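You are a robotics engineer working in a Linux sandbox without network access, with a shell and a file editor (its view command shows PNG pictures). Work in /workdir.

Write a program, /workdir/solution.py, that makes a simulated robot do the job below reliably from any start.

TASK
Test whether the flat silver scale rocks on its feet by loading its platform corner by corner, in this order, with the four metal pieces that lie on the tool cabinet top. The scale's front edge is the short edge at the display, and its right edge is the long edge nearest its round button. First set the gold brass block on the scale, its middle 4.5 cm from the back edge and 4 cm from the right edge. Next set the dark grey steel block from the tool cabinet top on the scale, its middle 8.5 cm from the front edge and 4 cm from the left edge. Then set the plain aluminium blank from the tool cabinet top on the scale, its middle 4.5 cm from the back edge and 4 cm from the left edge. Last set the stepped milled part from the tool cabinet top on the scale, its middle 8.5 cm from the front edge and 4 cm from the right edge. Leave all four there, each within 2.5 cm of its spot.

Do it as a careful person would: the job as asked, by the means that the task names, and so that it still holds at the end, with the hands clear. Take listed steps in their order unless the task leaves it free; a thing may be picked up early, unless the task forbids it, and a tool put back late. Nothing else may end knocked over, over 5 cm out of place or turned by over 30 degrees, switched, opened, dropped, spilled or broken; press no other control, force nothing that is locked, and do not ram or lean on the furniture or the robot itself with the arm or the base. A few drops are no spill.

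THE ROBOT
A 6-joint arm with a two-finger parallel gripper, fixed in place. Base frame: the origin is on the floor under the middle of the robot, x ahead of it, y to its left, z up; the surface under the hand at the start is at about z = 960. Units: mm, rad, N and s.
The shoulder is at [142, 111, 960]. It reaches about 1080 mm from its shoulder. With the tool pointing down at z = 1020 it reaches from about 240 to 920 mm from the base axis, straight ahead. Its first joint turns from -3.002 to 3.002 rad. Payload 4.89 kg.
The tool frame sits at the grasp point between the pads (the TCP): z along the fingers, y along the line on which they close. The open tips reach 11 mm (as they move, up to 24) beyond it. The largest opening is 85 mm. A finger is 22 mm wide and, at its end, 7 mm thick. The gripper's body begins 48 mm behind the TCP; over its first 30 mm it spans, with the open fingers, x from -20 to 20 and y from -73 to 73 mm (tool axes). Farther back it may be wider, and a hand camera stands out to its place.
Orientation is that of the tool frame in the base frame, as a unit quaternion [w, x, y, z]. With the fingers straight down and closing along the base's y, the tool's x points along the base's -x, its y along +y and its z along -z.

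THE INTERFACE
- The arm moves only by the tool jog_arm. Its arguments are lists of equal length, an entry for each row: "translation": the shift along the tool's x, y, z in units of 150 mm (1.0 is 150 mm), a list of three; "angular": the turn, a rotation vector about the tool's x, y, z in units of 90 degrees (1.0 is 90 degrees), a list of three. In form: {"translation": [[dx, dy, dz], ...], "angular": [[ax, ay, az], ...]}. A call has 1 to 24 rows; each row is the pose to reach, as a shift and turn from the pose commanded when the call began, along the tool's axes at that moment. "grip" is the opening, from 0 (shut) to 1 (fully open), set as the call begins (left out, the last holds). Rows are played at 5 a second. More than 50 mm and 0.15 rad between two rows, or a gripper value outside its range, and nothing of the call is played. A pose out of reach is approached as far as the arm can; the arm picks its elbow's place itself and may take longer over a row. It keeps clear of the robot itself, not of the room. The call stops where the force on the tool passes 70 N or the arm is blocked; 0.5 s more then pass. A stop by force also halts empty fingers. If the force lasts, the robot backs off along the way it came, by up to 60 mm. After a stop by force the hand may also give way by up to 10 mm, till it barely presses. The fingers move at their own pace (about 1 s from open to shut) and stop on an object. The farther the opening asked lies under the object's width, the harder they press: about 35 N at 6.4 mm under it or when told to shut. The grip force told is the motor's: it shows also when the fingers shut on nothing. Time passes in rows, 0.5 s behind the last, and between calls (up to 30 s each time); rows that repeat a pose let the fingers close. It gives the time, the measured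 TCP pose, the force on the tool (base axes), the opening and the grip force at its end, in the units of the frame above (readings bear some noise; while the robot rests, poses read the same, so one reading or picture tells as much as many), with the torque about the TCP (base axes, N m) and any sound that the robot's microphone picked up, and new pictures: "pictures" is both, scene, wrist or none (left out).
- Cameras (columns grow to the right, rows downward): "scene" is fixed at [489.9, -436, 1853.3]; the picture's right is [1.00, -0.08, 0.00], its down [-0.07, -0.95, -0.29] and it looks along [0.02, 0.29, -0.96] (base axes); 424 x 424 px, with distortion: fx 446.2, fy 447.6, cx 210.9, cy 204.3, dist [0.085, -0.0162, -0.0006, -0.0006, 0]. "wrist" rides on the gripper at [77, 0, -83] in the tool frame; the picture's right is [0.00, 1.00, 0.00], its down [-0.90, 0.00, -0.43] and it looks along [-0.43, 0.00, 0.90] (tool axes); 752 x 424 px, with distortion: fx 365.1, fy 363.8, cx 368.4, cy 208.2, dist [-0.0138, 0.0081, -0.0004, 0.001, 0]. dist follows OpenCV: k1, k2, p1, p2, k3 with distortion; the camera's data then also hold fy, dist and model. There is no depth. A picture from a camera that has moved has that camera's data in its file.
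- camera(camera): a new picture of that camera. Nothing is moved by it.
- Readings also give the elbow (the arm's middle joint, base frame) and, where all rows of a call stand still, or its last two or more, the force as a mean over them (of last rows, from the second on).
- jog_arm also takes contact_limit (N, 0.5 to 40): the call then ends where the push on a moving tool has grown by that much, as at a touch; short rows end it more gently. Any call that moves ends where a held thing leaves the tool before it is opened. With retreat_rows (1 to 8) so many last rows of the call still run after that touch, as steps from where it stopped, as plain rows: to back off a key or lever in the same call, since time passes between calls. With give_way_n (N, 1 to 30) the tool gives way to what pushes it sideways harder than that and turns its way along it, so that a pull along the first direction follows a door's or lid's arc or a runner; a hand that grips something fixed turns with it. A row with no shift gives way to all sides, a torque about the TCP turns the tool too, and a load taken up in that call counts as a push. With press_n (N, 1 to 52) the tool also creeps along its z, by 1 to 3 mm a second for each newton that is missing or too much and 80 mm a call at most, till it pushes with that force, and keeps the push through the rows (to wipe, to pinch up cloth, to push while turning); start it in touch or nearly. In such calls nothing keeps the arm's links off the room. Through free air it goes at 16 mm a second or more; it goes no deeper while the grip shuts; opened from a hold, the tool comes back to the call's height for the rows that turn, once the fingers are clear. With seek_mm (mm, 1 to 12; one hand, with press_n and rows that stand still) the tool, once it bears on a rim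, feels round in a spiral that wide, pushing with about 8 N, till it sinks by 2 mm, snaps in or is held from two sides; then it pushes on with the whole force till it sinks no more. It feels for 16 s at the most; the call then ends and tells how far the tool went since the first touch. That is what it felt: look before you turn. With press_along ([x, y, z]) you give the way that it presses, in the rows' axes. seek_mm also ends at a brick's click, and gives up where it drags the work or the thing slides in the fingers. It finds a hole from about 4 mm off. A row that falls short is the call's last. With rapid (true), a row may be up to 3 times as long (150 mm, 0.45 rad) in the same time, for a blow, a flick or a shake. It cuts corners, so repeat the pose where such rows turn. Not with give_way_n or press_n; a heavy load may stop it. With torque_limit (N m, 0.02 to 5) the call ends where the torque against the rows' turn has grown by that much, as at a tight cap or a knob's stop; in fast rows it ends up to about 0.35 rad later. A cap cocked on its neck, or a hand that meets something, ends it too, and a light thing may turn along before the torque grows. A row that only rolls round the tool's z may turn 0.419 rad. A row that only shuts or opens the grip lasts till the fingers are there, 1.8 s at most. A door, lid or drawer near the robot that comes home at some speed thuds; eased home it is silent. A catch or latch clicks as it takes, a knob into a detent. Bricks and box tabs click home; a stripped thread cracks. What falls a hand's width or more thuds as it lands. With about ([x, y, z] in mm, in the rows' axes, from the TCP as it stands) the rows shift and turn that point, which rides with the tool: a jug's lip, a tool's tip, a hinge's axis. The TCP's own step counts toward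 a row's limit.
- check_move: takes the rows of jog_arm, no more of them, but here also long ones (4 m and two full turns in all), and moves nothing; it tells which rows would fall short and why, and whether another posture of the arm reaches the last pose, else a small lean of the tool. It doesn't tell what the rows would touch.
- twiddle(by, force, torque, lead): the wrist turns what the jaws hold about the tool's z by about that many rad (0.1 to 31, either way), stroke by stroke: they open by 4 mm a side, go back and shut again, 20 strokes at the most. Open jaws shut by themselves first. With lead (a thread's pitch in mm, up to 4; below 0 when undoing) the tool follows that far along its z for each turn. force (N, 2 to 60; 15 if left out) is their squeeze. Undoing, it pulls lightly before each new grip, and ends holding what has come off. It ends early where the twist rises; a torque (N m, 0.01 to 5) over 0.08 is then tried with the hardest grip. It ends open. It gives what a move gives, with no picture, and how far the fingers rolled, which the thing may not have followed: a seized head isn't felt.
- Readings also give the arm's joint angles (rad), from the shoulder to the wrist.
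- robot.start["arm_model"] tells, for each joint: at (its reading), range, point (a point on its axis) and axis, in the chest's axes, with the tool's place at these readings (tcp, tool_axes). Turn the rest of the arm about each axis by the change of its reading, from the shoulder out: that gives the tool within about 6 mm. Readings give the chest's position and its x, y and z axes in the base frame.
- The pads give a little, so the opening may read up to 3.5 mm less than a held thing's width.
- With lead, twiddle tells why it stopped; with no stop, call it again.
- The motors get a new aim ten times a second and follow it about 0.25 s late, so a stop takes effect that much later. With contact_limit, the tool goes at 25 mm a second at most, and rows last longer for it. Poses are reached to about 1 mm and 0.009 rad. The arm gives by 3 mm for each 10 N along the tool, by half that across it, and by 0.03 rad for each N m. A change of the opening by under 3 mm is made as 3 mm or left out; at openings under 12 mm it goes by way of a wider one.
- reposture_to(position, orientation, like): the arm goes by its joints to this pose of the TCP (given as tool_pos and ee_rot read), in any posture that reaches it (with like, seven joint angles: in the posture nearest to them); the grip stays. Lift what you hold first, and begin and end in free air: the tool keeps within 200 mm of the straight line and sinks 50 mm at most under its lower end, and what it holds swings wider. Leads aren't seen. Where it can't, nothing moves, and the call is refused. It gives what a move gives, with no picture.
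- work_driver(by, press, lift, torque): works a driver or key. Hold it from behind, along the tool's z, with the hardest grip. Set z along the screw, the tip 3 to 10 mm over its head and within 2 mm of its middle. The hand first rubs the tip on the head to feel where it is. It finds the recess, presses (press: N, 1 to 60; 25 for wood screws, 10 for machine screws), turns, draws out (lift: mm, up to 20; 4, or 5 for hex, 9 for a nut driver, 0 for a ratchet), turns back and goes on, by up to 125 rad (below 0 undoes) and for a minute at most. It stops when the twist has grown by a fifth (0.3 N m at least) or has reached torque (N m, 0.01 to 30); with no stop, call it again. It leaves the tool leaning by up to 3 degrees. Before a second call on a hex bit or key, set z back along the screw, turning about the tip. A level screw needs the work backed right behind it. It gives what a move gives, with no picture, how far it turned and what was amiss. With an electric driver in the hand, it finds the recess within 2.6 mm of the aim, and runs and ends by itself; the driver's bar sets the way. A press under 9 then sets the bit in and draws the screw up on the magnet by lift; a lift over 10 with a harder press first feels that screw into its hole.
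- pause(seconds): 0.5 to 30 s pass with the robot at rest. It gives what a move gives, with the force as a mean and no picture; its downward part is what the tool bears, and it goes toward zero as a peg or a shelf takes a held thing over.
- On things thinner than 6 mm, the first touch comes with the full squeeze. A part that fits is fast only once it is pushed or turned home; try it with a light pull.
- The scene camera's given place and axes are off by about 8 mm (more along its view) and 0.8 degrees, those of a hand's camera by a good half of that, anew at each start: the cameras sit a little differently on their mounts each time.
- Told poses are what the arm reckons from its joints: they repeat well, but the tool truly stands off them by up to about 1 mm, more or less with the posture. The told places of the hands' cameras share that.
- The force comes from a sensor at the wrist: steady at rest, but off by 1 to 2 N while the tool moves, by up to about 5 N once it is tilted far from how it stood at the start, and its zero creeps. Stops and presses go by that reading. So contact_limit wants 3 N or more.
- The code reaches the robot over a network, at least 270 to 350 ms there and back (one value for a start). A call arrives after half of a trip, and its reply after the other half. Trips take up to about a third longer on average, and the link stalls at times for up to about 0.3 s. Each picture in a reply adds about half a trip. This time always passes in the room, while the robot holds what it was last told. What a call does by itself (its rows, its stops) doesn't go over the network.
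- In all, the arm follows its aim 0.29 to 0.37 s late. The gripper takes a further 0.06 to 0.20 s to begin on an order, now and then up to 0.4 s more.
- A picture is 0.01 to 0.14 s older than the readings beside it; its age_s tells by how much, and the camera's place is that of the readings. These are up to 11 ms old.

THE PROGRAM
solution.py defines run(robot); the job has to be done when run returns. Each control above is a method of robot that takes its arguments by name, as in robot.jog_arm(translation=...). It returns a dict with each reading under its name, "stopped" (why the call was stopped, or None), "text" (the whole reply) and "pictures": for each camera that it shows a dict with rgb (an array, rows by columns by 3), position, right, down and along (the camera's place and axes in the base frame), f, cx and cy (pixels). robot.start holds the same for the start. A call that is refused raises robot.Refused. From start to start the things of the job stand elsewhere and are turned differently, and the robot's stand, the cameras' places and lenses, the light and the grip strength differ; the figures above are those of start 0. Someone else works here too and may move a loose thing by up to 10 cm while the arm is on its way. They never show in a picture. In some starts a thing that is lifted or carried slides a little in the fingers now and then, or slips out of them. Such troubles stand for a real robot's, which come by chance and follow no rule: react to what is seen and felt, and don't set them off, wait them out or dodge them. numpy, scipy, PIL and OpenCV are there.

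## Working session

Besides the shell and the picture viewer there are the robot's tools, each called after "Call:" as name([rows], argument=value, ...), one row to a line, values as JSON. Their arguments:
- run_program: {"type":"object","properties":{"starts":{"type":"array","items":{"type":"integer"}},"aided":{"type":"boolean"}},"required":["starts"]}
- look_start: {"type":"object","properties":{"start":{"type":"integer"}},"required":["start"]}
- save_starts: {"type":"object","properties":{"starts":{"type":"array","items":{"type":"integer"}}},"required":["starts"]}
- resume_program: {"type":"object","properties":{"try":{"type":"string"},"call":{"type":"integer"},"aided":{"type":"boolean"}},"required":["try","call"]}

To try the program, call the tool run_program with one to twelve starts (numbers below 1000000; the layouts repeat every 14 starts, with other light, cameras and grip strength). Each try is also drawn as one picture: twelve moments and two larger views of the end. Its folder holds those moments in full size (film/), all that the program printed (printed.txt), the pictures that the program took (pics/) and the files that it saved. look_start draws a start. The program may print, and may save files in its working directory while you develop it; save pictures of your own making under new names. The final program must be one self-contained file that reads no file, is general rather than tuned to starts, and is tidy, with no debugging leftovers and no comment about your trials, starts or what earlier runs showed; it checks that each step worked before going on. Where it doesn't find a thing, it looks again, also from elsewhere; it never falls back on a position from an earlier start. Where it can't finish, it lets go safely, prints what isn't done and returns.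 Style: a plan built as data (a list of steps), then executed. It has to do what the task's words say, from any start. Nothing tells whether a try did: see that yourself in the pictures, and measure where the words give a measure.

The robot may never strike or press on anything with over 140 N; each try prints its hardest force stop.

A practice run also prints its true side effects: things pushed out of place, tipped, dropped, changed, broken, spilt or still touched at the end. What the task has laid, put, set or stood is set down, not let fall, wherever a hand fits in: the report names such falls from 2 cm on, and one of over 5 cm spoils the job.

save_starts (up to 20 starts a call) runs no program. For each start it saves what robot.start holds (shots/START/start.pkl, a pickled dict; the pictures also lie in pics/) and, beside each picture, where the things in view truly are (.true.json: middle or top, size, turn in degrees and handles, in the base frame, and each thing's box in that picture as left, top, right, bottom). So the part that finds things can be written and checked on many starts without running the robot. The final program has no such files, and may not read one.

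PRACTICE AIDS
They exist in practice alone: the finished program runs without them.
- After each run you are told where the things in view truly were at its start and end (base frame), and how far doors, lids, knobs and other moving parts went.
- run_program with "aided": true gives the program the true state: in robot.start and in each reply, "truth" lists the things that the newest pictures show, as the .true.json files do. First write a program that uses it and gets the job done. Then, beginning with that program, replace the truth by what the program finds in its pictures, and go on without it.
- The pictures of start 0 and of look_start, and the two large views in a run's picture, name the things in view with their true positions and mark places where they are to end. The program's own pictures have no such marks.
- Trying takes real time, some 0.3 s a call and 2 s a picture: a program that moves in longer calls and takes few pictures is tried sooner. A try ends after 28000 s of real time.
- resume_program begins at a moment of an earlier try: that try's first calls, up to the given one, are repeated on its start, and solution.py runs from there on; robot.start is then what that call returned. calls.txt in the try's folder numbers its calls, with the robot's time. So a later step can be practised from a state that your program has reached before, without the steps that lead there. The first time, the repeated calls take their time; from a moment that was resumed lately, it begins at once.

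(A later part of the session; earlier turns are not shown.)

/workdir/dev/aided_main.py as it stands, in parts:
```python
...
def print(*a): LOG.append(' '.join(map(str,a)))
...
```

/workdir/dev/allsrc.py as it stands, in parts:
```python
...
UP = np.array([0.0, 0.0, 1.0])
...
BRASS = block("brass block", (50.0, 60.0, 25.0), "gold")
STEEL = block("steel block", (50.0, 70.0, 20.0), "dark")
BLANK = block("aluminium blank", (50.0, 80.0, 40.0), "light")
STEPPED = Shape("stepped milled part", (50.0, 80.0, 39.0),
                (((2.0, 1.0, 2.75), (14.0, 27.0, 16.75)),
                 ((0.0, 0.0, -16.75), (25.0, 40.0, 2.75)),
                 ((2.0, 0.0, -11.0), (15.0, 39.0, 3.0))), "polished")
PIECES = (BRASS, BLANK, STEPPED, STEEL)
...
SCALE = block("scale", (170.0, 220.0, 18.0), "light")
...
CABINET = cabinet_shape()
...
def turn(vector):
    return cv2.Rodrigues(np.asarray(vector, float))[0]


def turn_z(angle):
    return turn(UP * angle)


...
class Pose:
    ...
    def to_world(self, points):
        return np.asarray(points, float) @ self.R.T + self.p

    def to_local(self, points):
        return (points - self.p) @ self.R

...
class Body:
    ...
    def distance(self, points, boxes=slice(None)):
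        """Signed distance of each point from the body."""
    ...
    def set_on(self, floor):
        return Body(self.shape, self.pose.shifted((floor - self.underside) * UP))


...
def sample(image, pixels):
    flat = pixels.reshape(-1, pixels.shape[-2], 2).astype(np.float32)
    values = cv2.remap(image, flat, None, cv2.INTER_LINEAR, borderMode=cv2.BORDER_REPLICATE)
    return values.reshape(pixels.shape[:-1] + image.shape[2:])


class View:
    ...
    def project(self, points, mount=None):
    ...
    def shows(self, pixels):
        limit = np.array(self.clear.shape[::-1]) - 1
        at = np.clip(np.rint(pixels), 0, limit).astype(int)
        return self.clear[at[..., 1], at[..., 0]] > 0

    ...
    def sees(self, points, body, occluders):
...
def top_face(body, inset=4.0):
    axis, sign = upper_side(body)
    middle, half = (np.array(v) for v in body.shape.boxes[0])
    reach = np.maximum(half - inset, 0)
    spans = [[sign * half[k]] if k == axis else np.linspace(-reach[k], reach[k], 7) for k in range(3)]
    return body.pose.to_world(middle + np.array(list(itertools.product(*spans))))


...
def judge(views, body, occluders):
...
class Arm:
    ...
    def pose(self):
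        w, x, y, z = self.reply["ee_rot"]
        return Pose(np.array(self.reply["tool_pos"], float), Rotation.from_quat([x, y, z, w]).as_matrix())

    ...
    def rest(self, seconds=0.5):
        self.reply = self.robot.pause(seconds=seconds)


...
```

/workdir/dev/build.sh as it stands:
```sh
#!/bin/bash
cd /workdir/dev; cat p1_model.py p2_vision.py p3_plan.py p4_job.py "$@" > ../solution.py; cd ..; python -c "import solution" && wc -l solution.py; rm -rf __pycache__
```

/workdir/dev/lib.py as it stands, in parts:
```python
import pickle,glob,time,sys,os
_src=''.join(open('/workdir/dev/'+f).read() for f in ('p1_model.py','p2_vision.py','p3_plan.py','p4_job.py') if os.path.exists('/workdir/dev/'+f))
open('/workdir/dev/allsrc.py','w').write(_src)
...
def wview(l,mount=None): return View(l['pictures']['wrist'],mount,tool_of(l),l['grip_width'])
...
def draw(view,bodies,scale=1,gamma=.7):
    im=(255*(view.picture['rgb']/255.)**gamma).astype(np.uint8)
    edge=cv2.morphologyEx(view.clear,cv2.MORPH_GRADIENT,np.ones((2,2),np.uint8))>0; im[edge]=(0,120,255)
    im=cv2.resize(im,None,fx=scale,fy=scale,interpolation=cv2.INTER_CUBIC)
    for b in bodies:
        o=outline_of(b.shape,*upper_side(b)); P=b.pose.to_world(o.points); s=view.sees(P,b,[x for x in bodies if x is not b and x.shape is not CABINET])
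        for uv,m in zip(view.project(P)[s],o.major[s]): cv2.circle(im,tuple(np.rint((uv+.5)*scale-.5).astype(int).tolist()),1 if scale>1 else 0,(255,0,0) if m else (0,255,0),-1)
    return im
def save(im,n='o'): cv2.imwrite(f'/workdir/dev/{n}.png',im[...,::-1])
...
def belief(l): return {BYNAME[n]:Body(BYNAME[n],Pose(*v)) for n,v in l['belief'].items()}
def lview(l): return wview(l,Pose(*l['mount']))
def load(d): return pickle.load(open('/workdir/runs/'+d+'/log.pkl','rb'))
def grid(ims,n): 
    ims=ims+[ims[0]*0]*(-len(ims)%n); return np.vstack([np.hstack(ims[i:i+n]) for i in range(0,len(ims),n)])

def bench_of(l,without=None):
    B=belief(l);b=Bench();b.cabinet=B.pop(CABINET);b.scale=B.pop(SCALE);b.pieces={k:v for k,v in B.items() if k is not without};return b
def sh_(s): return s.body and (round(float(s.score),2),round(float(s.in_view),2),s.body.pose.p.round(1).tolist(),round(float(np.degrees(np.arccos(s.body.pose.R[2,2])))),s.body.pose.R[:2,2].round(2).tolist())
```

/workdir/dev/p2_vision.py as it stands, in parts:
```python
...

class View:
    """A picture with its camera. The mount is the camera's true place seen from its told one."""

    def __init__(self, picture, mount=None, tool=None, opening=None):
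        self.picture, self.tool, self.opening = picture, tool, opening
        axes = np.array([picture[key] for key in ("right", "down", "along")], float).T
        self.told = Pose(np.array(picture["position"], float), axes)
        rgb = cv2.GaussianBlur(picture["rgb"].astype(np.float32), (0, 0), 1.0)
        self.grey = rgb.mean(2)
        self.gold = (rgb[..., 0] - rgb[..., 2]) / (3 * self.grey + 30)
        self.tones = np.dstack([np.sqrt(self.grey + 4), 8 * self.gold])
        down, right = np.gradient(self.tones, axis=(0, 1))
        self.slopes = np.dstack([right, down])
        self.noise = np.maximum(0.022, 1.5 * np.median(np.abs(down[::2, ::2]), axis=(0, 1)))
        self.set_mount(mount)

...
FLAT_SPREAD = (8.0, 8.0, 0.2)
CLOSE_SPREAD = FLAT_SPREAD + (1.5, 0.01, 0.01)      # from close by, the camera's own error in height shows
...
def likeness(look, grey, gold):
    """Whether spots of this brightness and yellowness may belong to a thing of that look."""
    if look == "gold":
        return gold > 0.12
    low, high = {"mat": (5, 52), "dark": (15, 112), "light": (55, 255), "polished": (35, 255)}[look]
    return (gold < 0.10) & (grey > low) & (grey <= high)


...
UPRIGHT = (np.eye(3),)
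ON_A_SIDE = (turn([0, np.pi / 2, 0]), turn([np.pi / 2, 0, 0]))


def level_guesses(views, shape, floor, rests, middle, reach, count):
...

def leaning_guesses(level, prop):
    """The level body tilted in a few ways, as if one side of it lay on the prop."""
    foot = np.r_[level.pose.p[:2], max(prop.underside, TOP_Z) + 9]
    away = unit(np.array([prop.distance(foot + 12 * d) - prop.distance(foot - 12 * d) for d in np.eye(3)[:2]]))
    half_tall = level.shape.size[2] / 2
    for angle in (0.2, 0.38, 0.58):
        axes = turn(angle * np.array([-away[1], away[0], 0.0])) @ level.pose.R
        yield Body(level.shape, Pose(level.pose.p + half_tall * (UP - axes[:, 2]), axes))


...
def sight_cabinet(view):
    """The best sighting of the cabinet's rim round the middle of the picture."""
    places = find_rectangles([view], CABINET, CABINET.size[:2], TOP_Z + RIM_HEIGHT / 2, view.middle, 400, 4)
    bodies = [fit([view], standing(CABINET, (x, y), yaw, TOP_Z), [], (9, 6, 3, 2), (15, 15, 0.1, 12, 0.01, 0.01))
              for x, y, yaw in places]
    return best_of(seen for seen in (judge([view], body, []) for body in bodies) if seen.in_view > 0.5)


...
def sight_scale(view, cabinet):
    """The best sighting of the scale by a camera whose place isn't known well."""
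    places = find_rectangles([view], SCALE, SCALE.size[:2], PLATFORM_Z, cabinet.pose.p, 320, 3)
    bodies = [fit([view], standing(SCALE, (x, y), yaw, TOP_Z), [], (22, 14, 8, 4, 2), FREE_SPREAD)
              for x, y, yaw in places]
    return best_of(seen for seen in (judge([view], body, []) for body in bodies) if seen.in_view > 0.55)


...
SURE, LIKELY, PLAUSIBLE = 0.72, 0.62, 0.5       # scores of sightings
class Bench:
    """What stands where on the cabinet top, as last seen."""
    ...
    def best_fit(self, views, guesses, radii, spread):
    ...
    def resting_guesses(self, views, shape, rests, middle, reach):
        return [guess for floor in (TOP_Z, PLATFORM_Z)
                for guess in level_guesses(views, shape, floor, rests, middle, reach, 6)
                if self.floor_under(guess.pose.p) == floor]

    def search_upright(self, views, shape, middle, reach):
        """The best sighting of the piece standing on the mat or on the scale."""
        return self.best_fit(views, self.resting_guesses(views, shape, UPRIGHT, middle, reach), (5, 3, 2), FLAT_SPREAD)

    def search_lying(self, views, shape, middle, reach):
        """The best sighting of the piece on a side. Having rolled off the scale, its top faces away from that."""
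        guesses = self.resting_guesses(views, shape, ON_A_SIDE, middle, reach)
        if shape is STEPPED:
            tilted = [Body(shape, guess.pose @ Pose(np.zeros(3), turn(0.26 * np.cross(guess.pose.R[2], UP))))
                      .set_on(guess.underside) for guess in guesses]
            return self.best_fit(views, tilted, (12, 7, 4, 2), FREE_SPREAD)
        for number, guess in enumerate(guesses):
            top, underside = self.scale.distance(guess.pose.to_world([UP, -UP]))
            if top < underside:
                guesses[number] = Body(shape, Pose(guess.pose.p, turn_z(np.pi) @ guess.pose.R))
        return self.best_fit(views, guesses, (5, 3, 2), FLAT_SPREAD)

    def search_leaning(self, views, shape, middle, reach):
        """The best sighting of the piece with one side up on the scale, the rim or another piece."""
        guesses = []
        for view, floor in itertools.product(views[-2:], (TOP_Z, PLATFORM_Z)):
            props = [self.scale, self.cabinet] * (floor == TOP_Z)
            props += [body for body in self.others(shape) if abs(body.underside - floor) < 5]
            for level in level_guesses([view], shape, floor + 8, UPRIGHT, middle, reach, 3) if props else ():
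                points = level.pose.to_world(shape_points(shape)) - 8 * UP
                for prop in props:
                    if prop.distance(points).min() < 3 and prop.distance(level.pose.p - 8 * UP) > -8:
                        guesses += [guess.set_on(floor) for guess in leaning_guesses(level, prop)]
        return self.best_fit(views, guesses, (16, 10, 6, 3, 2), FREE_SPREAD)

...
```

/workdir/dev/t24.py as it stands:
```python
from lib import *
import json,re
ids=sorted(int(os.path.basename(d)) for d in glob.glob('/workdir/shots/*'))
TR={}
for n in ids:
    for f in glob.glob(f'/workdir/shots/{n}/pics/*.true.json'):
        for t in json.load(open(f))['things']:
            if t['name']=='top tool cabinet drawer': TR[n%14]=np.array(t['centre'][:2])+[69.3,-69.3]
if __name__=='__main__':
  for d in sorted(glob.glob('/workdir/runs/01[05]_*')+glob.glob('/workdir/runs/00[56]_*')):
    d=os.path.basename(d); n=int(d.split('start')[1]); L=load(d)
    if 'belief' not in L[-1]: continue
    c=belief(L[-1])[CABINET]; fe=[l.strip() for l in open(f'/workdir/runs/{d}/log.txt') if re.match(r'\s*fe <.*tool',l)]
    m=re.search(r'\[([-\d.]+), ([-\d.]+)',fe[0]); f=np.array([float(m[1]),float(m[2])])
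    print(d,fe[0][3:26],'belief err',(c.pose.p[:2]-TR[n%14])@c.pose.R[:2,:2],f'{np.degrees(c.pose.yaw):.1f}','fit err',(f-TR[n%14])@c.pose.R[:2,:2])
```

```bash
cd /workdir/dev; awk '/^#7 /,/^#8 /' ../runs/016_start311/log.txt | grep stepp | cut -c1-120; awk '/^#40 /,/^#41 /' ../runs/016_start305/log.txt | grep brass| cut -c1-120; awk '/^#11 /,/^#12 /' ../runs/016_start301/log.txt | grep "steel\|brass"| cut -c1-120
cat > t19.py <<'E'
from lib import *
ims=[]
for d,n in (('016_start311',7),('016_start305',40),('016_start301',11),('016_start305',51)):
    L=load(d); l=L[n]; B=belief(L[n+1]); ims.append(draw(lview(l),[b for s,b in B.items() if s is not CABINET]))
save(grid(ims,2))
E
python t19.py
```

```text
  follow stepp -> <0.00 v0.67 s0.95 w0.84 LOOK stepp[779.7, -60.7, 979.5] y45 t0> 
  search_upright stepp -> <0.39 v0.75 s0.51 w0.20 stepp[763.2, -78.2, 979.5] y-135 t0> (1.4s)
follow brass -> <0.52 v0.59 s0.69 w0.00 brass[501.6, -224.7, 990.5] y45 t0> 
search_upright brass -> <0.31 v0.72 s0.38 w0.10 brass[510.6, -233.2, 990.5] y47 t0> 
 follow steel -> <0.69 v0.62 s0.86 w0.39 steel[669.8, -158.9, 970.0] y20 t0> 
 search_upright steel -> <0.37 v0.74 s0.53 w0.00 steel[674.2, -171.1, 970.0] y20 t0> 
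  search_upright brass -> <0.79 v1.00 s0.87 w0.71 brass[700.6, -262.0, 972.5] y43 t0> 
 locate brass -> True 
find_piece brass -> None (1.8s)
```

View /workdir/dev/o.png

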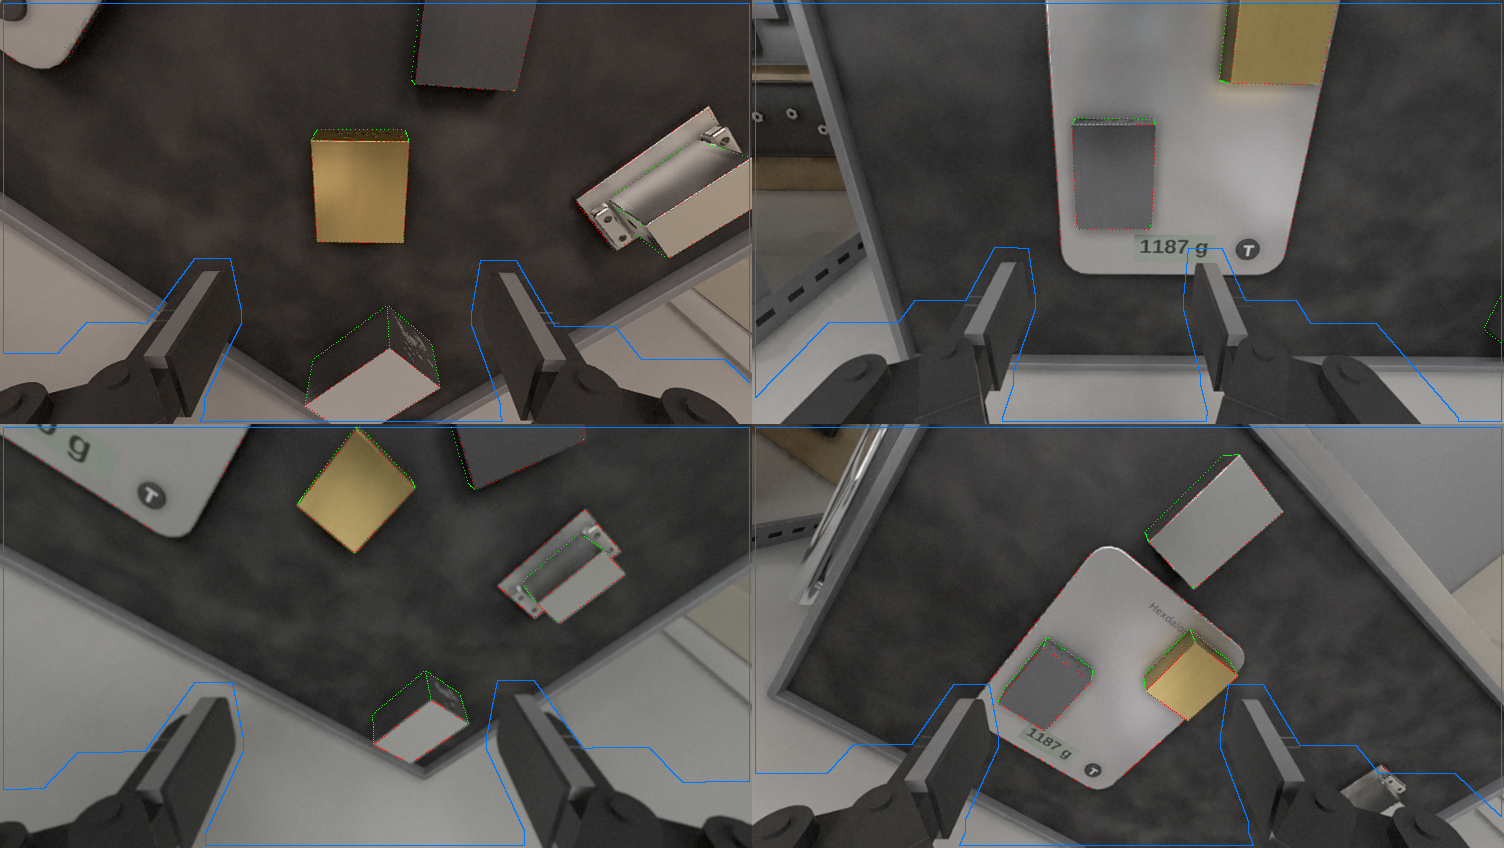

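```bash
cd /workdir/dev; cat > t27.py <<'E'
from lib import *
from multiprocessing import Pool
cv2.setNumThreads(1)
def balanced(rgb):
    rgb=cv2.GaussianBlur(rgb.astype(np.float32),(0,0),1.0); sp=rgb[::4,::4]+1
    cast=np.median(sp/sp.mean(2,keepdims=True),axis=(0,1)); return rgb/cast,cast
def one(d):
    d=os.path.basename(d); L=load(d); out=[]
    for i,l in enumerate(L[:-1]):
        if 'belief' in l and 'wrist' in (l.get('pictures') or {}) and not l['tag'].endswith(('grip','attempt/carry')) and (l['tag'].endswith(('aim','set_down')) or not l['tag']):
            v=lview(l); B=belief(L[i+1]); rgb,cast=balanced(v.picture['rgb']); g2=(rgb[...,0]-rgb[...,2])/(3*rgb.mean(2)+30)
            for s,b in B.items():
                if s is CABINET: continue
                occ=[x for x in B.values() if x is not b and x.shape is not CABINET]
                f=top_face(b); px=v.project(f[v.sees(f,b,occ)])
                if len(px)>20 and judge([v],b,occ).support>.75:
                    q=40 if s is BRASS else 60
                    out.append((s.name,d,i,np.percentile(sample(v.gold,px),q),np.percentile(sample(g2,px),q),np.percentile(sample(v.grey,px),20),np.percentile(sample(v.grey,px),80),cast[0]/cast[2],np.median(sample(v.grey,px))))
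    return out
if __name__=='__main__':
    R=sum(Pool(2).map(one,glob.glob('/workdir/runs/01[056]_*')),[]); pickle.dump(R,open('t27.pkl','wb'))
    np.set_printoptions(precision=3)
    for s in (*PIECES,SCALE):
        X=np.array([r[3:] for r in R if r[0]==s.name]); print(s.name,len(X))
        for k,nm in enumerate(['raw gold','balanced','grey20','grey80','cast','greymed']): print('   ',nm,np.percentile(X[:,k],[0,1,50,99,100]))
    C=[]
    for d in glob.glob('/workdir/shots/*'):
        s=pickle.load(open(d+'/start.pkl','rb')); c=balanced(s['pictures']['wrist']['rgb'])[1]; C.append(c[0]/c[2])
    print(np.sort(C)[[0,1,2,40,-3,-2,-1]])
E
time python t27.py
```

```text
brass block 218
    raw gold [0.182 0.183 0.219 0.273 0.275]
    balanced [0.196 0.201 0.213 0.223 0.239]
    grey20 [ 37.877  44.75   70.451 121.249 138.552]
    grey80 [ 40.814  49.499  81.089 148.877 167.159]
    cast [0.887 0.89  1.02  1.294 1.3  ]
    greymed [ 39.61   45.967  75.454 138.452 157.043]
aluminium blank 172
    raw gold [-0.037 -0.034  0.005  0.062  0.065]
    balanced [-0.028 -0.019 -0.002  0.01   0.031]
    grey20 [ 55.536  63.623 103.329 147.736 156.805]
    grey80 [ 75.445  80.015 122.273 166.474 168.817]
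    cast [0.888 0.892 1.019 1.293 1.299]
    greymed [ 66.938  71.555 113.58  156.532 162.275]
stepped milled part 162
    raw gold [-0.037 -0.032  0.005  0.065  0.102]
    balanced [-0.027 -0.018 -0.002  0.028  0.039]
    grey20 [ 68.098  75.716 117.775 184.457 195.805]
    grey80 [ 78.579  85.741 139.654 219.625 243.055]
    cast [0.887 0.89  1.019 1.3   1.3  ]
    greymed [ 69.919  83.566 131.994 206.542 207.6  ]
steel block 225
    raw gold [-0.054 -0.051 -0.013  0.047  0.055]
    balanced [-0.034 -0.028 -0.02  -0.013 -0.01 ]
    grey20 [21.167 26.861 51.086 68.32  72.407]
    grey80 [ 23.289  33.781  60.172  89.254 104.473]
    cast [0.887 0.892 1.02  1.298 1.3  ]
    greymed [22.138 31.628 57.454 79.211 83.424]
scale 139
    raw gold [-0.031 -0.03   0.008  0.063  0.064]
    balanced [-0.015 -0.014  0.     0.01   0.011]
    grey20 [ 55.902  59.019  90.104 125.256 132.601]
    grey80 [ 72.875  75.769 112.426 208.051 238.11 ]
    cast [0.89  0.891 1.022 1.284 1.3  ]
    greymed [ 70.83   72.126 105.199 139.952 146.298]
[0.588 0.813 0.875 1.027 1.127 1.135 1.173]
real	0m21.477s
user	0m38.705s
sys	0m2.013s
```

```bash
cd /workdir/dev; cat > t28.py <<'E'
from lib import *
R=pickle.load(open('t27.pkl','rb'))
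rows=[]
for d in sorted({r[1] for r in R}):
    L=load(d); mats=[]
    k=next(i for i,l in enumerate(L) if 'belief' in l); cab=belief(L[k])[CABINET]
    pts=cab.pose.to_world([[x,y,0] for x in np.linspace(-300,300,25) for y in np.linspace(-200,200,17)])
    for l in L[k-6:k]+L[-3:-1]:
        v=wview(l,Pose(*L[k]['mount'])); px=v.project(pts); mats.append(np.median(sample(v.grey,px[v.shows(px)])))
    g=lambda s:[r[8] for r in R if r[1]==d and r[0]==s.name]
    rows.append((np.median(mats),d,np.array([min(mats),max(mats),min(g(BLANK)),max(g(BLANK)),min(g(STEEL)),max(g(STEEL)),min(g(SCALE)),min(g(STEPPED))])))
rows.sort(key=lambda r:r[0])
for r in rows[:5]+rows[-5:]: print(f'{r[0]:.0f}',r[1],r[2].round())
E
python t28.py
```

```text
20 015_start104 [ 16.  24.  76. 106.  26.  46.  71.  84.]
22 016_start307 [ 17.  28.  67. 111.  42.  54.  80. 101.]
23 015_start110 [ 21.  29.  87. 111.  38.  57.  87.  94.]
23 010_start101 [ 20.  27.  74. 100.  32.  54.  73.  95.]
24 015_start161 [ 20.  40.  73. 122.  22.  70.  81.  83.]
33 016_start308 [ 31.  36. 118. 156.  57.  73. 111. 132.]
34 015_start162 [ 31.  40. 132. 157.  55.  77. 113. 101.]
34 015_start107 [ 29.  36.  86. 143.  48.  77. 110. 103.]
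34 015_start108 [ 30.  41.  92. 153.  56.  78. 104. 115.]
40 016_start309 [ 35.  48.  93. 162.  42.  83. 120. 131.]
```

```bash
cd /workdir/dev; python - <<'E'
p=open('p2_vision.py').read()
p=p.replace('''        rgb = cv2.GaussianBlur(picture["rgb"].astype(np.float32), (0, 0), 1.0)
''','''        rgb = without_cast(cv2.GaussianBlur(picture["rgb"].astype(np.float32), (0, 0), 1.0))
''')
p=p.replace('''class View:
''','''def without_cast(rgb):
    """The picture with its colours scaled so that its usual colour is grey."""
    some = rgb[::4, ::4] + 1
    return rgb / np.median(some / some.mean(2, keepdims=True), axis=(0, 1))


class View:
''')
p=p.replace('{"mat": (5, 52), "dark": (15, 112), "light": (55, 255), "polished": (35, 255)}[look]','{"mat": (4, 56), "dark": (10, 125), "light": (45, np.inf), "polished": (30, np.inf)}[look]')
open('p2_vision.py','w').write(p)
E
cat > t29.py <<'E'
from t24 import *
from multiprocessing import Pool
cv2.setNumThreads(1)
def one(d):
    d=os.path.basename(d); n=int(d.split('start')[1]); L=load(d)
    if 'belief' not in L[-1]: return ''
    k=next(i for i,l in enumerate(L) if 'belief' in l); m=Pose(*L[k]['mount']); B=belief(L[k]); out=d[4:]
    s=sight_cabinet(View(L[0]['pictures']['scene'])); out+=f' cab {s.score:.2f}/{np.linalg.norm(s.body.pose.p[:2]-TR[n%14]):.0f}'
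    b=Bench(); b.cabinet=B[CABINET]; b.scale=B[SCALE]
    out+=f" scale{sum(sight_scale(wview(l),b.cabinet).score>=SURE for l in L[k-6:k])}"
    views=[wview(l,m) for l in L[k-6:k]]
    for sh in PIECES:
        s=b.search_upright(views,sh,b.cabinet.pose.p,400); b.pieces[sh]=s.body
        out+=f' {s.score:.2f}/{np.linalg.norm(s.body.pose.p-B[sh].pose.p):.0f}'
    return out
if __name__=='__main__':
    print('\n'.join(Pool(2).map(one,sorted(glob.glob('/workdir/runs/01[056]_*')))))
E
time python t29.py
```

```text
start100 cab 0.82/21 scale5 0.95/0 0.93/0 0.75/0 0.94/0
start101 cab 0.83/7 scale5 0.96/0 0.95/0 0.92/0 0.96/0
start102 cab 0.92/7 scale6 0.90/0 0.90/0 0.86/0 0.85/0
start103 cab 0.88/28 scale5 0.96/0 0.87/0 0.86/0 0.96/0

start105 cab 0.98/20 scale5 0.91/0 0.92/0 0.86/0 0.92/0
start106 cab 0.87/6 scale5 0.98/0 0.91/0 0.93/0 0.97/0
start104 cab 0.91/23 scale5 0.88/0 0.92/0 0.89/0 0.92/0
start107 cab 0.80/19 scale5 0.95/0 0.93/0 0.90/0 0.94/0
start108 cab 0.90/13 scale6 0.91/0 0.93/0 0.93/0 0.97/0
start109 cab 0.72/21 scale6 0.87/0 0.91/0 0.87/0 0.93/0
start110 cab 0.87/13 scale5 0.94/0 0.94/0 0.85/0 0.94/0
start111 cab 0.98/12 scale5 0.92/0 0.95/0 0.88/0 0.94/0
start112 cab 0.97/12 scale6 0.93/0 0.94/0 0.92/0 0.95/0
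start113 cab 0.90/21 scale6 0.98/0 0.89/0 0.92/0 0.98/0
start135 cab 0.97/8 scale5 0.83/0 0.82/0 0.80/0 0.83/0
start161 cab 0.66/24 scale5 0.98/0 0.95/0 0.92/0 0.94/0
start162 cab 0.67/24 scale6 0.95/0 0.95/0 0.93/0 0.96/0
start300 cab 0.74/10 scale6 0.93/0 0.93/0 0.92/0 0.94/0
start301 cab 0.97/10 scale6 0.83/0 0.86/0 0.82/0 0.78/0
start302 cab 0.94/18 scale5 0.94/0 0.94/0 0.93/0 0.93/0
start303 cab 0.87/15 scale6 0.97/0 0.94/0 0.92/0 0.94/0
start304 cab 0.98/16 scale5 0.80/0 0.85/0 0.84/0 0.94/0
start305 cab 0.77/12 scale6 0.93/0 0.93/0 0.91/0 0.93/0
start306 cab 0.98/3 scale5 0.95/0 0.94/0 0.81/0 0.94/0
start307 cab 0.96/11 scale5 0.93/0 0.96/0 0.85/0 0.95/0
start308 cab 0.90/17 scale5 0.96/0 0.96/0 0.87/0 0.96/0
start309 cab 0.91/11 scale6 0.96/0 0.95/0 0.93/0 0.97/0
start310 cab 0.96/11 scale5 0.82/0 0.87/0 0.89/0 0.90/0
start311 cab 0.98/8 scale6 0.97/0 0.96/0 0.85/0 0.95/0
real	6m23.609s
user	11m32.074s
sys	0m13.937s
```

```bash
cd /workdir/dev; cat drop.py; grep -l " t90>" ../runs/00[78]_*/log.txt; ls -d ../runs/00[78]_*; ./build.sh spy.py drop.py
```

```text
# ======== development harness: lets go of each piece once at the scale's edge
DROPPED=set(); CUR=[]
_att=Job.attempt
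def _a(s,load): CUR[:]=[load.shape]; return _att(s,load)
Job.attempt=_a
_carry=Job.carry
def _c(s,route):
    sh=CUR[0]
    if sh in DROPPED or len(route)<4: return _carry(s,route)
    DROPPED.add(sh); rng=np.random.default_rng(int(abs(s.arm.robot.start['tool_pos'][0])*10)+len(DROPPED)); d=rng.choice([-4,3,6,9,9,11])
    fine=[s.kinematics.between(a,b,t) for a,b in zip(route,route[1:]) for t in np.arange(10)/10]
    gap=[s.bench.scale.distance(np.r_[(p@s.held.hold.inverse()).p[:2],969.]) for p in fine]
    k=next((i for i,g in enumerate(gap) if g<=d),len(gap)-1); note('DROP',sh.name,d)
    if _carry(s,route[:k//10+1]+[fine[k]]*2): s.arm.set_fingers(85 if sh is not STEPPED else 60); s.let_go()
    return False
Job.carry=_c
../runs/007_start2/log.txt
../runs/007_start3/log.txt
../runs/007_start4/log.txt
../runs/008_start2/log.txt
../runs/008_start5/log.txt
../runs/008_start8/log.txt
../runs/007_start2
../runs/007_start3
../runs/007_start4
../runs/008_start2
../runs/008_start5
../runs/008_start6
../runs/008_start8
1576 solution.py
```

Call:
run_program(starts=[2,3,5,8], aided=true)

```text
start 2: the program ran to its end; ended at 379 s after 103 calls; force stops 0; side effects: none; picture: runs/017_start2/film.png
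truly, at the start (base frame, mm): brass block middle [677.0, -250.0, 972.0], turned 12.0 degrees; parts scale pan top [504.0, -363.0, 978.0], turned 45.0 degrees; steel block middle [616.0, -163.0, 970.0], turned 45.0 degrees; aluminium blank middle [805.0, -224.0, 980.0], turned 45.0 degrees; unchecked part middle [689.0, -55.0, 980.0], turned 45.0 degrees; parts scale middle [517.0, -375.0, 969.0], turned 45.0 degrees; parts scale tare button middle [617.0, -397.0, 979.0], slid to -0.0 (shut 0.0, open 2.0); top tool cabinet drawer middle [509.0, -226.0, 872.0], slid to 0.0 (shut 0.0, open 375.0)
truly, at the end (base frame, mm): brass block middle [504.0, -299.0, 990.0], turned 45.0 degrees; parts scale pan top [504.0, -363.0, 978.0], turned 45.0 degrees; steel block middle [503.0, -426.0, 988.0], turned 45.0 degrees; aluminium blank middle [439.0, -362.0, 998.0], turned 45.0 degrees; unchecked part middle [565.0, -360.0, 998.0], turned 46.0 degrees; parts scale middle [517.0, -375.0, 969.0], turned 45.0 degrees; top tool cabinet drawer middle [509.0, -226.0, 872.0], slid to 0.0 (shut 0.0, open 375.0); parts scale tare button middle [617.0, -397.0, 979.0], slid to -0.0 (shut 0.0, open 2.0)
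truly, parts that move: parts scale tare button slides from 0 (shut) to 2 (open) mm: -0 at the start, -0 to -0 on the way, -0 at the end; top tool cabinet drawer slides from 0 (shut) to 375 (open) mm: 0 at the start, 0 to 0 on the way, 0 at the end
Done: the four pieces stand on their spots.

start 3: the program ran to its end; ended at 729 s after 167 calls; force stops 0; side effects: none; picture: runs/017_start3/film.png
truly, at the start (base frame, mm): brass block middle [781.0, -238.0, 972.0], turned 90.0 degrees; parts scale pan top [577.0, -365.0, 978.0], turned 45.0 degrees; steel block middle [689.0, -185.0, 970.0], turned -93.0 degrees; aluminium blank middle [923.0, -229.0, 980.0], turned 45.0 degrees; unchecked part middle [779.0, -62.0, 980.0], turned 45.0 degrees; parts scale middle [590.0, -378.0, 969.0], turned 45.0 degrees; top tool cabinet drawer middle [579.0, -226.0, 872.0], slid to 0.0 (shut 0.0, open 375.0)
truly, at the end (base frame, mm): brass block middle [576.0, -300.0, 990.0], turned 45.0 degrees; parts scale pan top [577.0, -365.0, 978.0], turned 45.0 degrees; steel block middle [576.0, -427.0, 988.0], turned -135.0 degrees; aluminium blank middle [513.0, -364.0, 998.0], turned 45.0 degrees; unchecked part middle [640.0, -363.0, 998.0], turned 51.0 degrees; parts scale middle [590.0, -378.0, 969.0], turned 45.0 degrees; top tool cabinet drawer middle [579.0, -226.0, 872.0], slid to 0.0 (shut 0.0, open 375.0); parts scale tare button middle [689.0, -400.0, 979.0], slid to -0.0 (shut 0.0, open 2.0)
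truly, parts that move: top tool cabinet drawer slides from 0 (shut) to 375 (open) mm: 0 at the start, 0 to 0 on the way, 0 at the end; parts scale tare button slides from 0 (shut) to 2 (open) mm: -0 at the start, -0 to -0 on the way, -0 at the end
Done: the four pieces stand on their spots.

start 5: the program ran to its end; ended at 376 s after 98 calls; force stops 0; side effects: none; picture: runs/017_start5/film.png
truly, at the start (base frame, mm): brass block middle [796.0, -221.0, 972.0], turned -5.0 degrees; parts scale pan top [612.0, -330.0, 978.0], turned 45.0 degrees; steel block middle [732.0, -149.0, 970.0], turned 85.0 degrees; aluminium blank middle [969.0, -152.0, 980.0], turned 45.0 degrees; unchecked part middle [787.0, -73.0, 980.0], turned 45.0 degrees; parts scale middle [625.0, -342.0, 969.0], turned 45.0 degrees; parts scale tare button middle [725.0, -364.0, 979.0], slid to -0.0 (shut 0.0, open 2.0); top tool cabinet drawer middle [615.0, -190.0, 872.0], slid to 0.0 (shut 0.0, open 375.0)
truly, at the end (base frame, mm): brass block middle [609.0, -266.0, 990.0], turned 45.0 degrees; parts scale pan top [612.0, -330.0, 978.0], turned 45.0 degrees; steel block middle [610.0, -392.0, 988.0], turned 44.0 degrees; aluminium blank middle [546.0, -328.0, 998.0], turned 44.0 degrees; unchecked part middle [672.0, -331.0, 998.0], turned 44.0 degrees; parts scale middle [625.0, -343.0, 969.0], turned 45.0 degrees; top tool cabinet drawer middle [615.0, -190.0, 872.0], slid to 0.0 (shut 0.0, open 375.0); parts scale tare button middle [724.0, -365.0, 979.0], slid to -0.0 (shut 0.0, open 2.0)
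truly, parts that move: parts scale tare button slides from 0 (shut) to 2 (open) mm: -0 at the start, -0 to -0 on the way, -0 at the end; top tool cabinet drawer slides from 0 (shut) to 375 (open) mm: 0 at the start, 0 to 0 on the way, 0 at the end
Done: the four pieces stand on their spots.

start 8: the program ran to its end; ended at 356 s after 101 calls; force stops 0; side effects: none; picture: runs/017_start8/film.png
truly, at the start (base frame, mm): brass block middle [757.0, -191.0, 972.0], turned 41.0 degrees; parts scale pan top [530.0, -291.0, 978.0], turned 45.0 degrees; steel block middle [640.0, -103.0, 970.0], turned 82.0 degrees; aluminium blank middle [911.0, -141.0, 980.0], turned 45.0 degrees; unchecked part middle [754.0, -36.0, 980.0], turned 45.0 degrees; parts scale middle [542.0, -303.0, 969.0], turned 45.0 degrees; parts scale tare button middle [642.0, -325.0, 979.0], slid to -0.0 (shut 0.0, open 2.0); top tool cabinet drawer middle [544.0, -190.0, 872.0], slid to 0.0 (shut 0.0, open 375.0)
truly, at the end (base frame, mm): brass block middle [529.0, -225.0, 990.0], turned 45.0 degrees; parts scale pan top [530.0, -291.0, 978.0], turned 45.0 degrees; steel block middle [528.0, -353.0, 988.0], turned 45.0 degrees; aluminium blank middle [465.0, -289.0, 998.0], turned 45.0 degrees; unchecked part middle [592.0, -290.0, 998.0], turned 45.0 degrees; parts scale middle [542.0, -303.0, 969.0], turned 45.0 degrees; parts scale tare button middle [642.0, -325.0, 979.0], slid to -0.0 (shut 0.0, open 2.0); top tool cabinet drawer middle [544.0, -190.0, 872.0], slid to 0.0 (shut 0.0, open 375.0)
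truly, parts that move: parts scale tare button slides from 0 (shut) to 2 (open) mm: -0 at the start, -0 to -0 on the way, -0 at the end; top tool cabinet drawer slides from 0 (shut) to 375 (open) mm: 0 at the start, 0 to 0 on the way, 0 at the end
Done: the four pieces stand on their spots.
```

```bash
cd /workdir/dev; python rep.py '017_start3' | cut -c1-1500; grep -n "DROP\|^attempt\|choose_grasp\|miss_of\|locate\|search_l" ../runs/017_start3/log.txt | tail -52 | cut -c1-130
```

```text
017_start3 calls 167 miss 0.21 0.09 0.32 1.17 | 17:find_piece brass; 40:find_piece steel; 64:search_leaning alumi; 64:find_piece alumi; 87:search_leaning stepp; 87:find_piece stepp; 91:still_there stepp!; 92:grip stepp!; 95:search_leaning stepp; 95:find_piece stepp; 97:still_there stepp!; 98:grip stepp!; 101:search_leaning stepp; 101:find_piece stepp; 103:still_there stepp!; 104:grip stepp!; 107:search_leaning stepp; 107:find_piece stepp; 109:still_there stepp!; 110:grip stepp!; 113:search_leaning stepp; 113:find_piece stepp; 115:still_there stepp!; 116:grip stepp!; 119:search_leaning stepp; 119:find_piece stepp; 121:still_there stepp!; 122:grip stepp!; 125:search_leaning stepp; 125:find_piece stepp; 129:still_there stepp!; 130:grip stepp!; 133:search_leaning stepp; 133:find_piece stepp; 136:still_there stepp!; 137:grip stepp!; 140:search_leaning stepp; 140:find_piece stepp; 143:still_there stepp!; 144:grip stepp!; 147:search_leaning stepp; 147:find_piece stepp; 148:choose_grasp!; 148:aim stepp!; 151:search_leaning stepp; 151:find_piece stepp; 158:measure_hold stepp -> G(w54 o76 st0/8 c23 [-22.9, -0.7, 27.0] lean69)
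381:  choose_grasp -> G(w54 o76 st0/20 c24 [-7.3, 1.0, 14.8] lean66) (3.5s)
395:attempt stepp -> False (4.6s)
405:  search_lying stepp -> <0.63 v0.81 s0.69 w0.71 stepp[710.5, -285.0, 986.9] y-130 t113> (1.5s)
406:  search_leaning stepp -> <0.00 v0.00 s0.00 w0.00 LOOK None> (6.9s)
407: locate stepp -> True (9.7s)
409:  choose_grasp -> G(w54 o76 st0/20 c24 [-7.3, 1.0, 14.8] lean66) (3.7s)
423:attempt stepp -> False (4.5s)
433:  search_lying stepp -> <0.61 v0.81 s0.68 w0.67 stepp[710.5, -285.0, 986.6] y-129 t113> (1.6s)
434:  search_leaning stepp -> <0.00 v0.00 s0.00 w0.00 LOOK None> (5.8s)
436: locate stepp -> True (9.5s)
438:  choose_grasp -> G(w54 o76 st0/20 c24 [-7.3, 1.0, 14.8] lean66) (2.4s)
452:attempt stepp -> False (3.2s)
462:  search_lying stepp -> <0.61 v0.81 s0.60 w0.67 stepp[712.7, -285.6, 982.0] y-114 t113> 
463:  search_leaning stepp -> <0.13 v0.72 s0.18 w0.04 stepp[585.8, -330.7, 1022.0] y-33 t32> (6.3s)
465: locate stepp -> True (8.4s)
467:  choose_grasp -> G(w54 o76 st0/20 c24 [-7.3, 1.0, 14.8] lean66) (2.0s)
481:attempt stepp -> False (3.0s)
491:  search_lying stepp -> <0.90 v0.81 s0.93 w0.95 stepp[712.4, -284.9, 981.2] y-127 t104> (1.3s)
492:  search_leaning stepp -> <0.00 v0.00 s0.00 w0.00 LOOK None> (5.5s)
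493: locate stepp -> True (7.7s)
495:  choose_grasp -> G(w54 o76 st0/14 c25 [-14.9, 1.0, 17.6] lean60) (2.6s)
503:  choose_grasp -> G(w54 o76 st0/14 c19 [-7.4, 1.0, 15.5] lean60) (2.7s)
511:  choose_grasp -> G(w54 o76 st0/20 c24 [-7.3, 1.0, 14.8] lean66) (3.1s)
525:attempt stepp -> False (9.8s)
535:  search_lying stepp -> <0.53 v0.80 s0.55 w0.45 stepp[712.4, -285.7, 983.9] y-112 t113> (1.3s)
536:  search_leaning stepp -> <0.12 v1.00 s0.13 w0.00 stepp[632.4, -315.0, 1020.1] y124 t33> (6.5s)
538: locate stepp -> True (8.5s)
540:  choose_grasp -> G(w54 o76 st0/20 c24 [-7.3, 1.0, 14.8] lean66) (3.6s)
548:  choose_grasp -> G(w54 o76 st0/20 c24 [-7.3, 1.0, 14.8] lean66) (3.1s)
562:attempt stepp -> False (7.9s)
572:  search_lying stepp -> <0.61 v0.81 s0.67 w0.65 stepp[710.7, -284.9, 986.2] y-130 t113> (1.8s)
573:  search_leaning stepp -> <0.00 v0.00 s0.00 w0.00 LOOK None> (6.1s)
575: locate stepp -> True (9.5s)
577:  choose_grasp -> G(w54 o76 st0/14 c25 [-14.9, 1.0, 17.6] lean60) (3.0s)
585:  choose_grasp -> G(w54 o76 st0/20 c24 [-7.3, 1.0, 14.8] lean66) (2.8s)
599:attempt stepp -> False (7.1s)
609:  search_lying stepp -> <0.63 v0.81 s0.64 w0.68 stepp[712.5, -285.3, 982.4] y-114 t113> (1.3s)
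610:  search_leaning stepp -> <0.08 v0.71 s0.12 w0.02 stepp[582.8, -331.5, 1021.0] y132 t35> (8.7s)
611: locate stepp -> True (11.3s)
613:  choose_grasp -> G(w54 o76 st0/20 c29 [-14.8, 1.0, 16.5] lean66) (3.4s)
622:  choose_grasp -> None (2.7s)
624:attempt stepp -> False (7.3s)
634:  search_lying stepp -> <0.85 v0.97 s0.91 w0.93 stepp[712.8, -284.7, 980.3] y-126 t104> 
635:  search_leaning stepp -> <0.25 v0.85 s0.37 w0.07 stepp[650.2, -404.9, 1013.3] y126 t15> (5.6s)
636: locate stepp -> True (7.8s)
638:  choose_grasp -> G(w54 o76 st0/8 c23 [-14.7, 1.0, 18.7] lean54) (3.1s)
676:attempt stepp -> True (4.9s)
685:miss_of stepp -> 2.39 
695:miss_of brass -> 0.21 
696:miss_of steel -> 0.09 
697:miss_of alumi -> 0.32 
698:miss_of stepp -> 1.17 
```

```bash
cd /workdir/dev; cat > t30.py <<'E'
from lib import *
import re
from multiprocessing import Pool
cv2.setNumThreads(1)
SH={'brass':BRASS,'steel':STEEL,'alumi':BLANK,'stepp':STEPPED}
def cases():
    for d in sorted(glob.glob('/workdir/runs/017_*')+glob.glob('/workdir/runs/00[78]_*')):
        d=os.path.basename(d); n=0
        for ln in open(f'/workdir/runs/{d}/log.txt'):
            s=ln.strip()
            if s.startswith('#'): n=int(s.split()[0][1:])
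            m=re.match(r'search_leaning (\w+) -> <([\d.]+)',s)
            if m: yield d,n,m[1],float(m[2])
def one(c):
    d,n,nm,lean=c; L=load(d); sh=SH[nm]
    if not(L[n-1]['tag'].endswith('find_piece') and not L[n-2]['tag'].endswith('find_piece')): return ''
    b=bench_of(L[n],sh); views=[lview(l) for l in L[n-1:n+1]]
    last=[l for l in L[:n] if sh.name in l.get('belief',{})][-1]
    t=time.process_time(); s=b.search_lying(views,sh,belief(last)[sh].pose.p,150)
    return f'{d} {n} {nm} lean{lean} {sh_(s)} {time.process_time()-t:.0f}s\n'
if __name__=='__main__': print(''.join(Pool(2).map(one,list(cases()))))
E
python - <<'E'
p=open('p2_vision.py').read()
a=p.index('    def search_lying('); b=p.index('    def search_leaning(')
p=p[:a]+'''    def search_lying(self, views, shape, middle, reach):
        """The best sighting of the piece on a side. A plain block's top is taken to face away from the scale."""
        if shape is STEPPED:
            guesses = self.resting_guesses(views, shape, ON_A_SIDE + ON_THE_OTHER_SIDE, middle, reach)
            return self.best_fit(views, map(settled, guesses), (12, 7, 4, 2), CLOSE_SPREAD)
        guesses = self.resting_guesses(views, shape, ON_A_SIDE, middle, reach)
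        for number, guess in enumerate(guesses):
            top, underside = self.scale.distance(guess.pose.to_world([UP, -UP]))
            if top < underside:
                guesses[number] = Body(shape, Pose(guess.pose.p, turn_z(np.pi) @ guess.pose.R))
        return self.best_fit(views, guesses, (5, 3, 2), FLAT_SPREAD)

'''+p[b:]
p=p.replace('''ON_A_SIDE = (turn([0, np.pi / 2, 0]), turn([np.pi / 2, 0, 0]))
''','''ON_A_SIDE = (turn([0, np.pi / 2, 0]), turn([np.pi / 2, 0, 0]))
ON_THE_OTHER_SIDE = tuple(rest.T for rest in ON_A_SIDE)
''')
p=p.replace('''def leaning_guesses(level, prop):''','''def settled(body):
    """A body that stands on the edge of its wide foot, tilted on till its top touches the floor too."""
    upward, corners = body.pose.R[2], body.pose.to_local(body.corners())
    top = corners[np.argmax(corners[:8] @ (UP - upward))]
    angle = np.arctan2((top - corners[8:]) @ upward, (top - corners[8:]) @ UP).max()
    return Body(body.shape, body.pose @ Pose(np.zeros(3), turn(angle * np.cross(upward, UP)))).set_on(body.underside)


def leaning_guesses(level, prop):''')
open('p2_vision.py','w').write(p)
E
time python t30.py
```

```text
007_start2 41 steel lean0.15 (0.94, 1.0, [617.5, -313.1, 985.0], 90, [0.71, 0.71]) 2s
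007_start3 70 alumi lean0.78 None 0s
007_start3 93 stepp lean0.85 None 6s
007_start4 40 steel lean0.91 (0.52, 1.0, [751.9, -81.2, 985.0], 90, [-0.68, 0.73]) 2s
007_start4 64 alumi lean0.85 None 1s
008_start2 41 steel lean0.93 (0.58, 1.0, [649.9, -101.8, 995.0], 90, [0.7, 0.71]) 1s
008_start2 70 alumi lean0.85 None 1s
008_start2 93 stepp lean0.92 (0.16, 0.77, [777.4, -43.5, 977.2], 111, [-0.67, -0.65]) 6s
008_start5 17 brass lean0.96 (0.27, 1.0, [665.5, -237.5, 985.0], 90, [0.7, 0.71]) 3s
008_start5 74 alumi lean0.81 None 1s
008_start5 97 stepp lean0.27 (0.3, 0.79, [831.9, -34.5, 990.6], 113, [0.78, -0.49]) 6s
008_start8 17 brass lean0.0 (0.39, 1.0, [607.5, -209.5, 985.0], 90, [0.62, 0.78]) 1s
017_start2 41 steel lean0.9 (0.6, 1.0, [650.5, -101.4, 995.0], 90, [0.69, 0.72]) 2s
017_start2 65 alumi lean0.85 None 1s
017_start2 88 stepp lean0.93 (0.16, 0.78, [777.7, -43.7, 977.6], 111, [-0.66, -0.66]) 5s
017_start3 64 alumi lean0.86 None 1s
017_start3 87 stepp lean0.0 (0.17, 0.78, [850.0, -47.7, 977.9], 111, [-0.66, -0.66]) 5s
017_start5 83 stepp lean0.0 (0.16, 0.75, [884.6, -10.6, 977.0], 111, [-0.66, -0.66]) 6s
017_start8 17 brass lean0.97 None 1s
017_start8 64 alumi lean0.87 None 1s

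real	0m34.309s
user	0m54.706s
sys	0m2.584s
```

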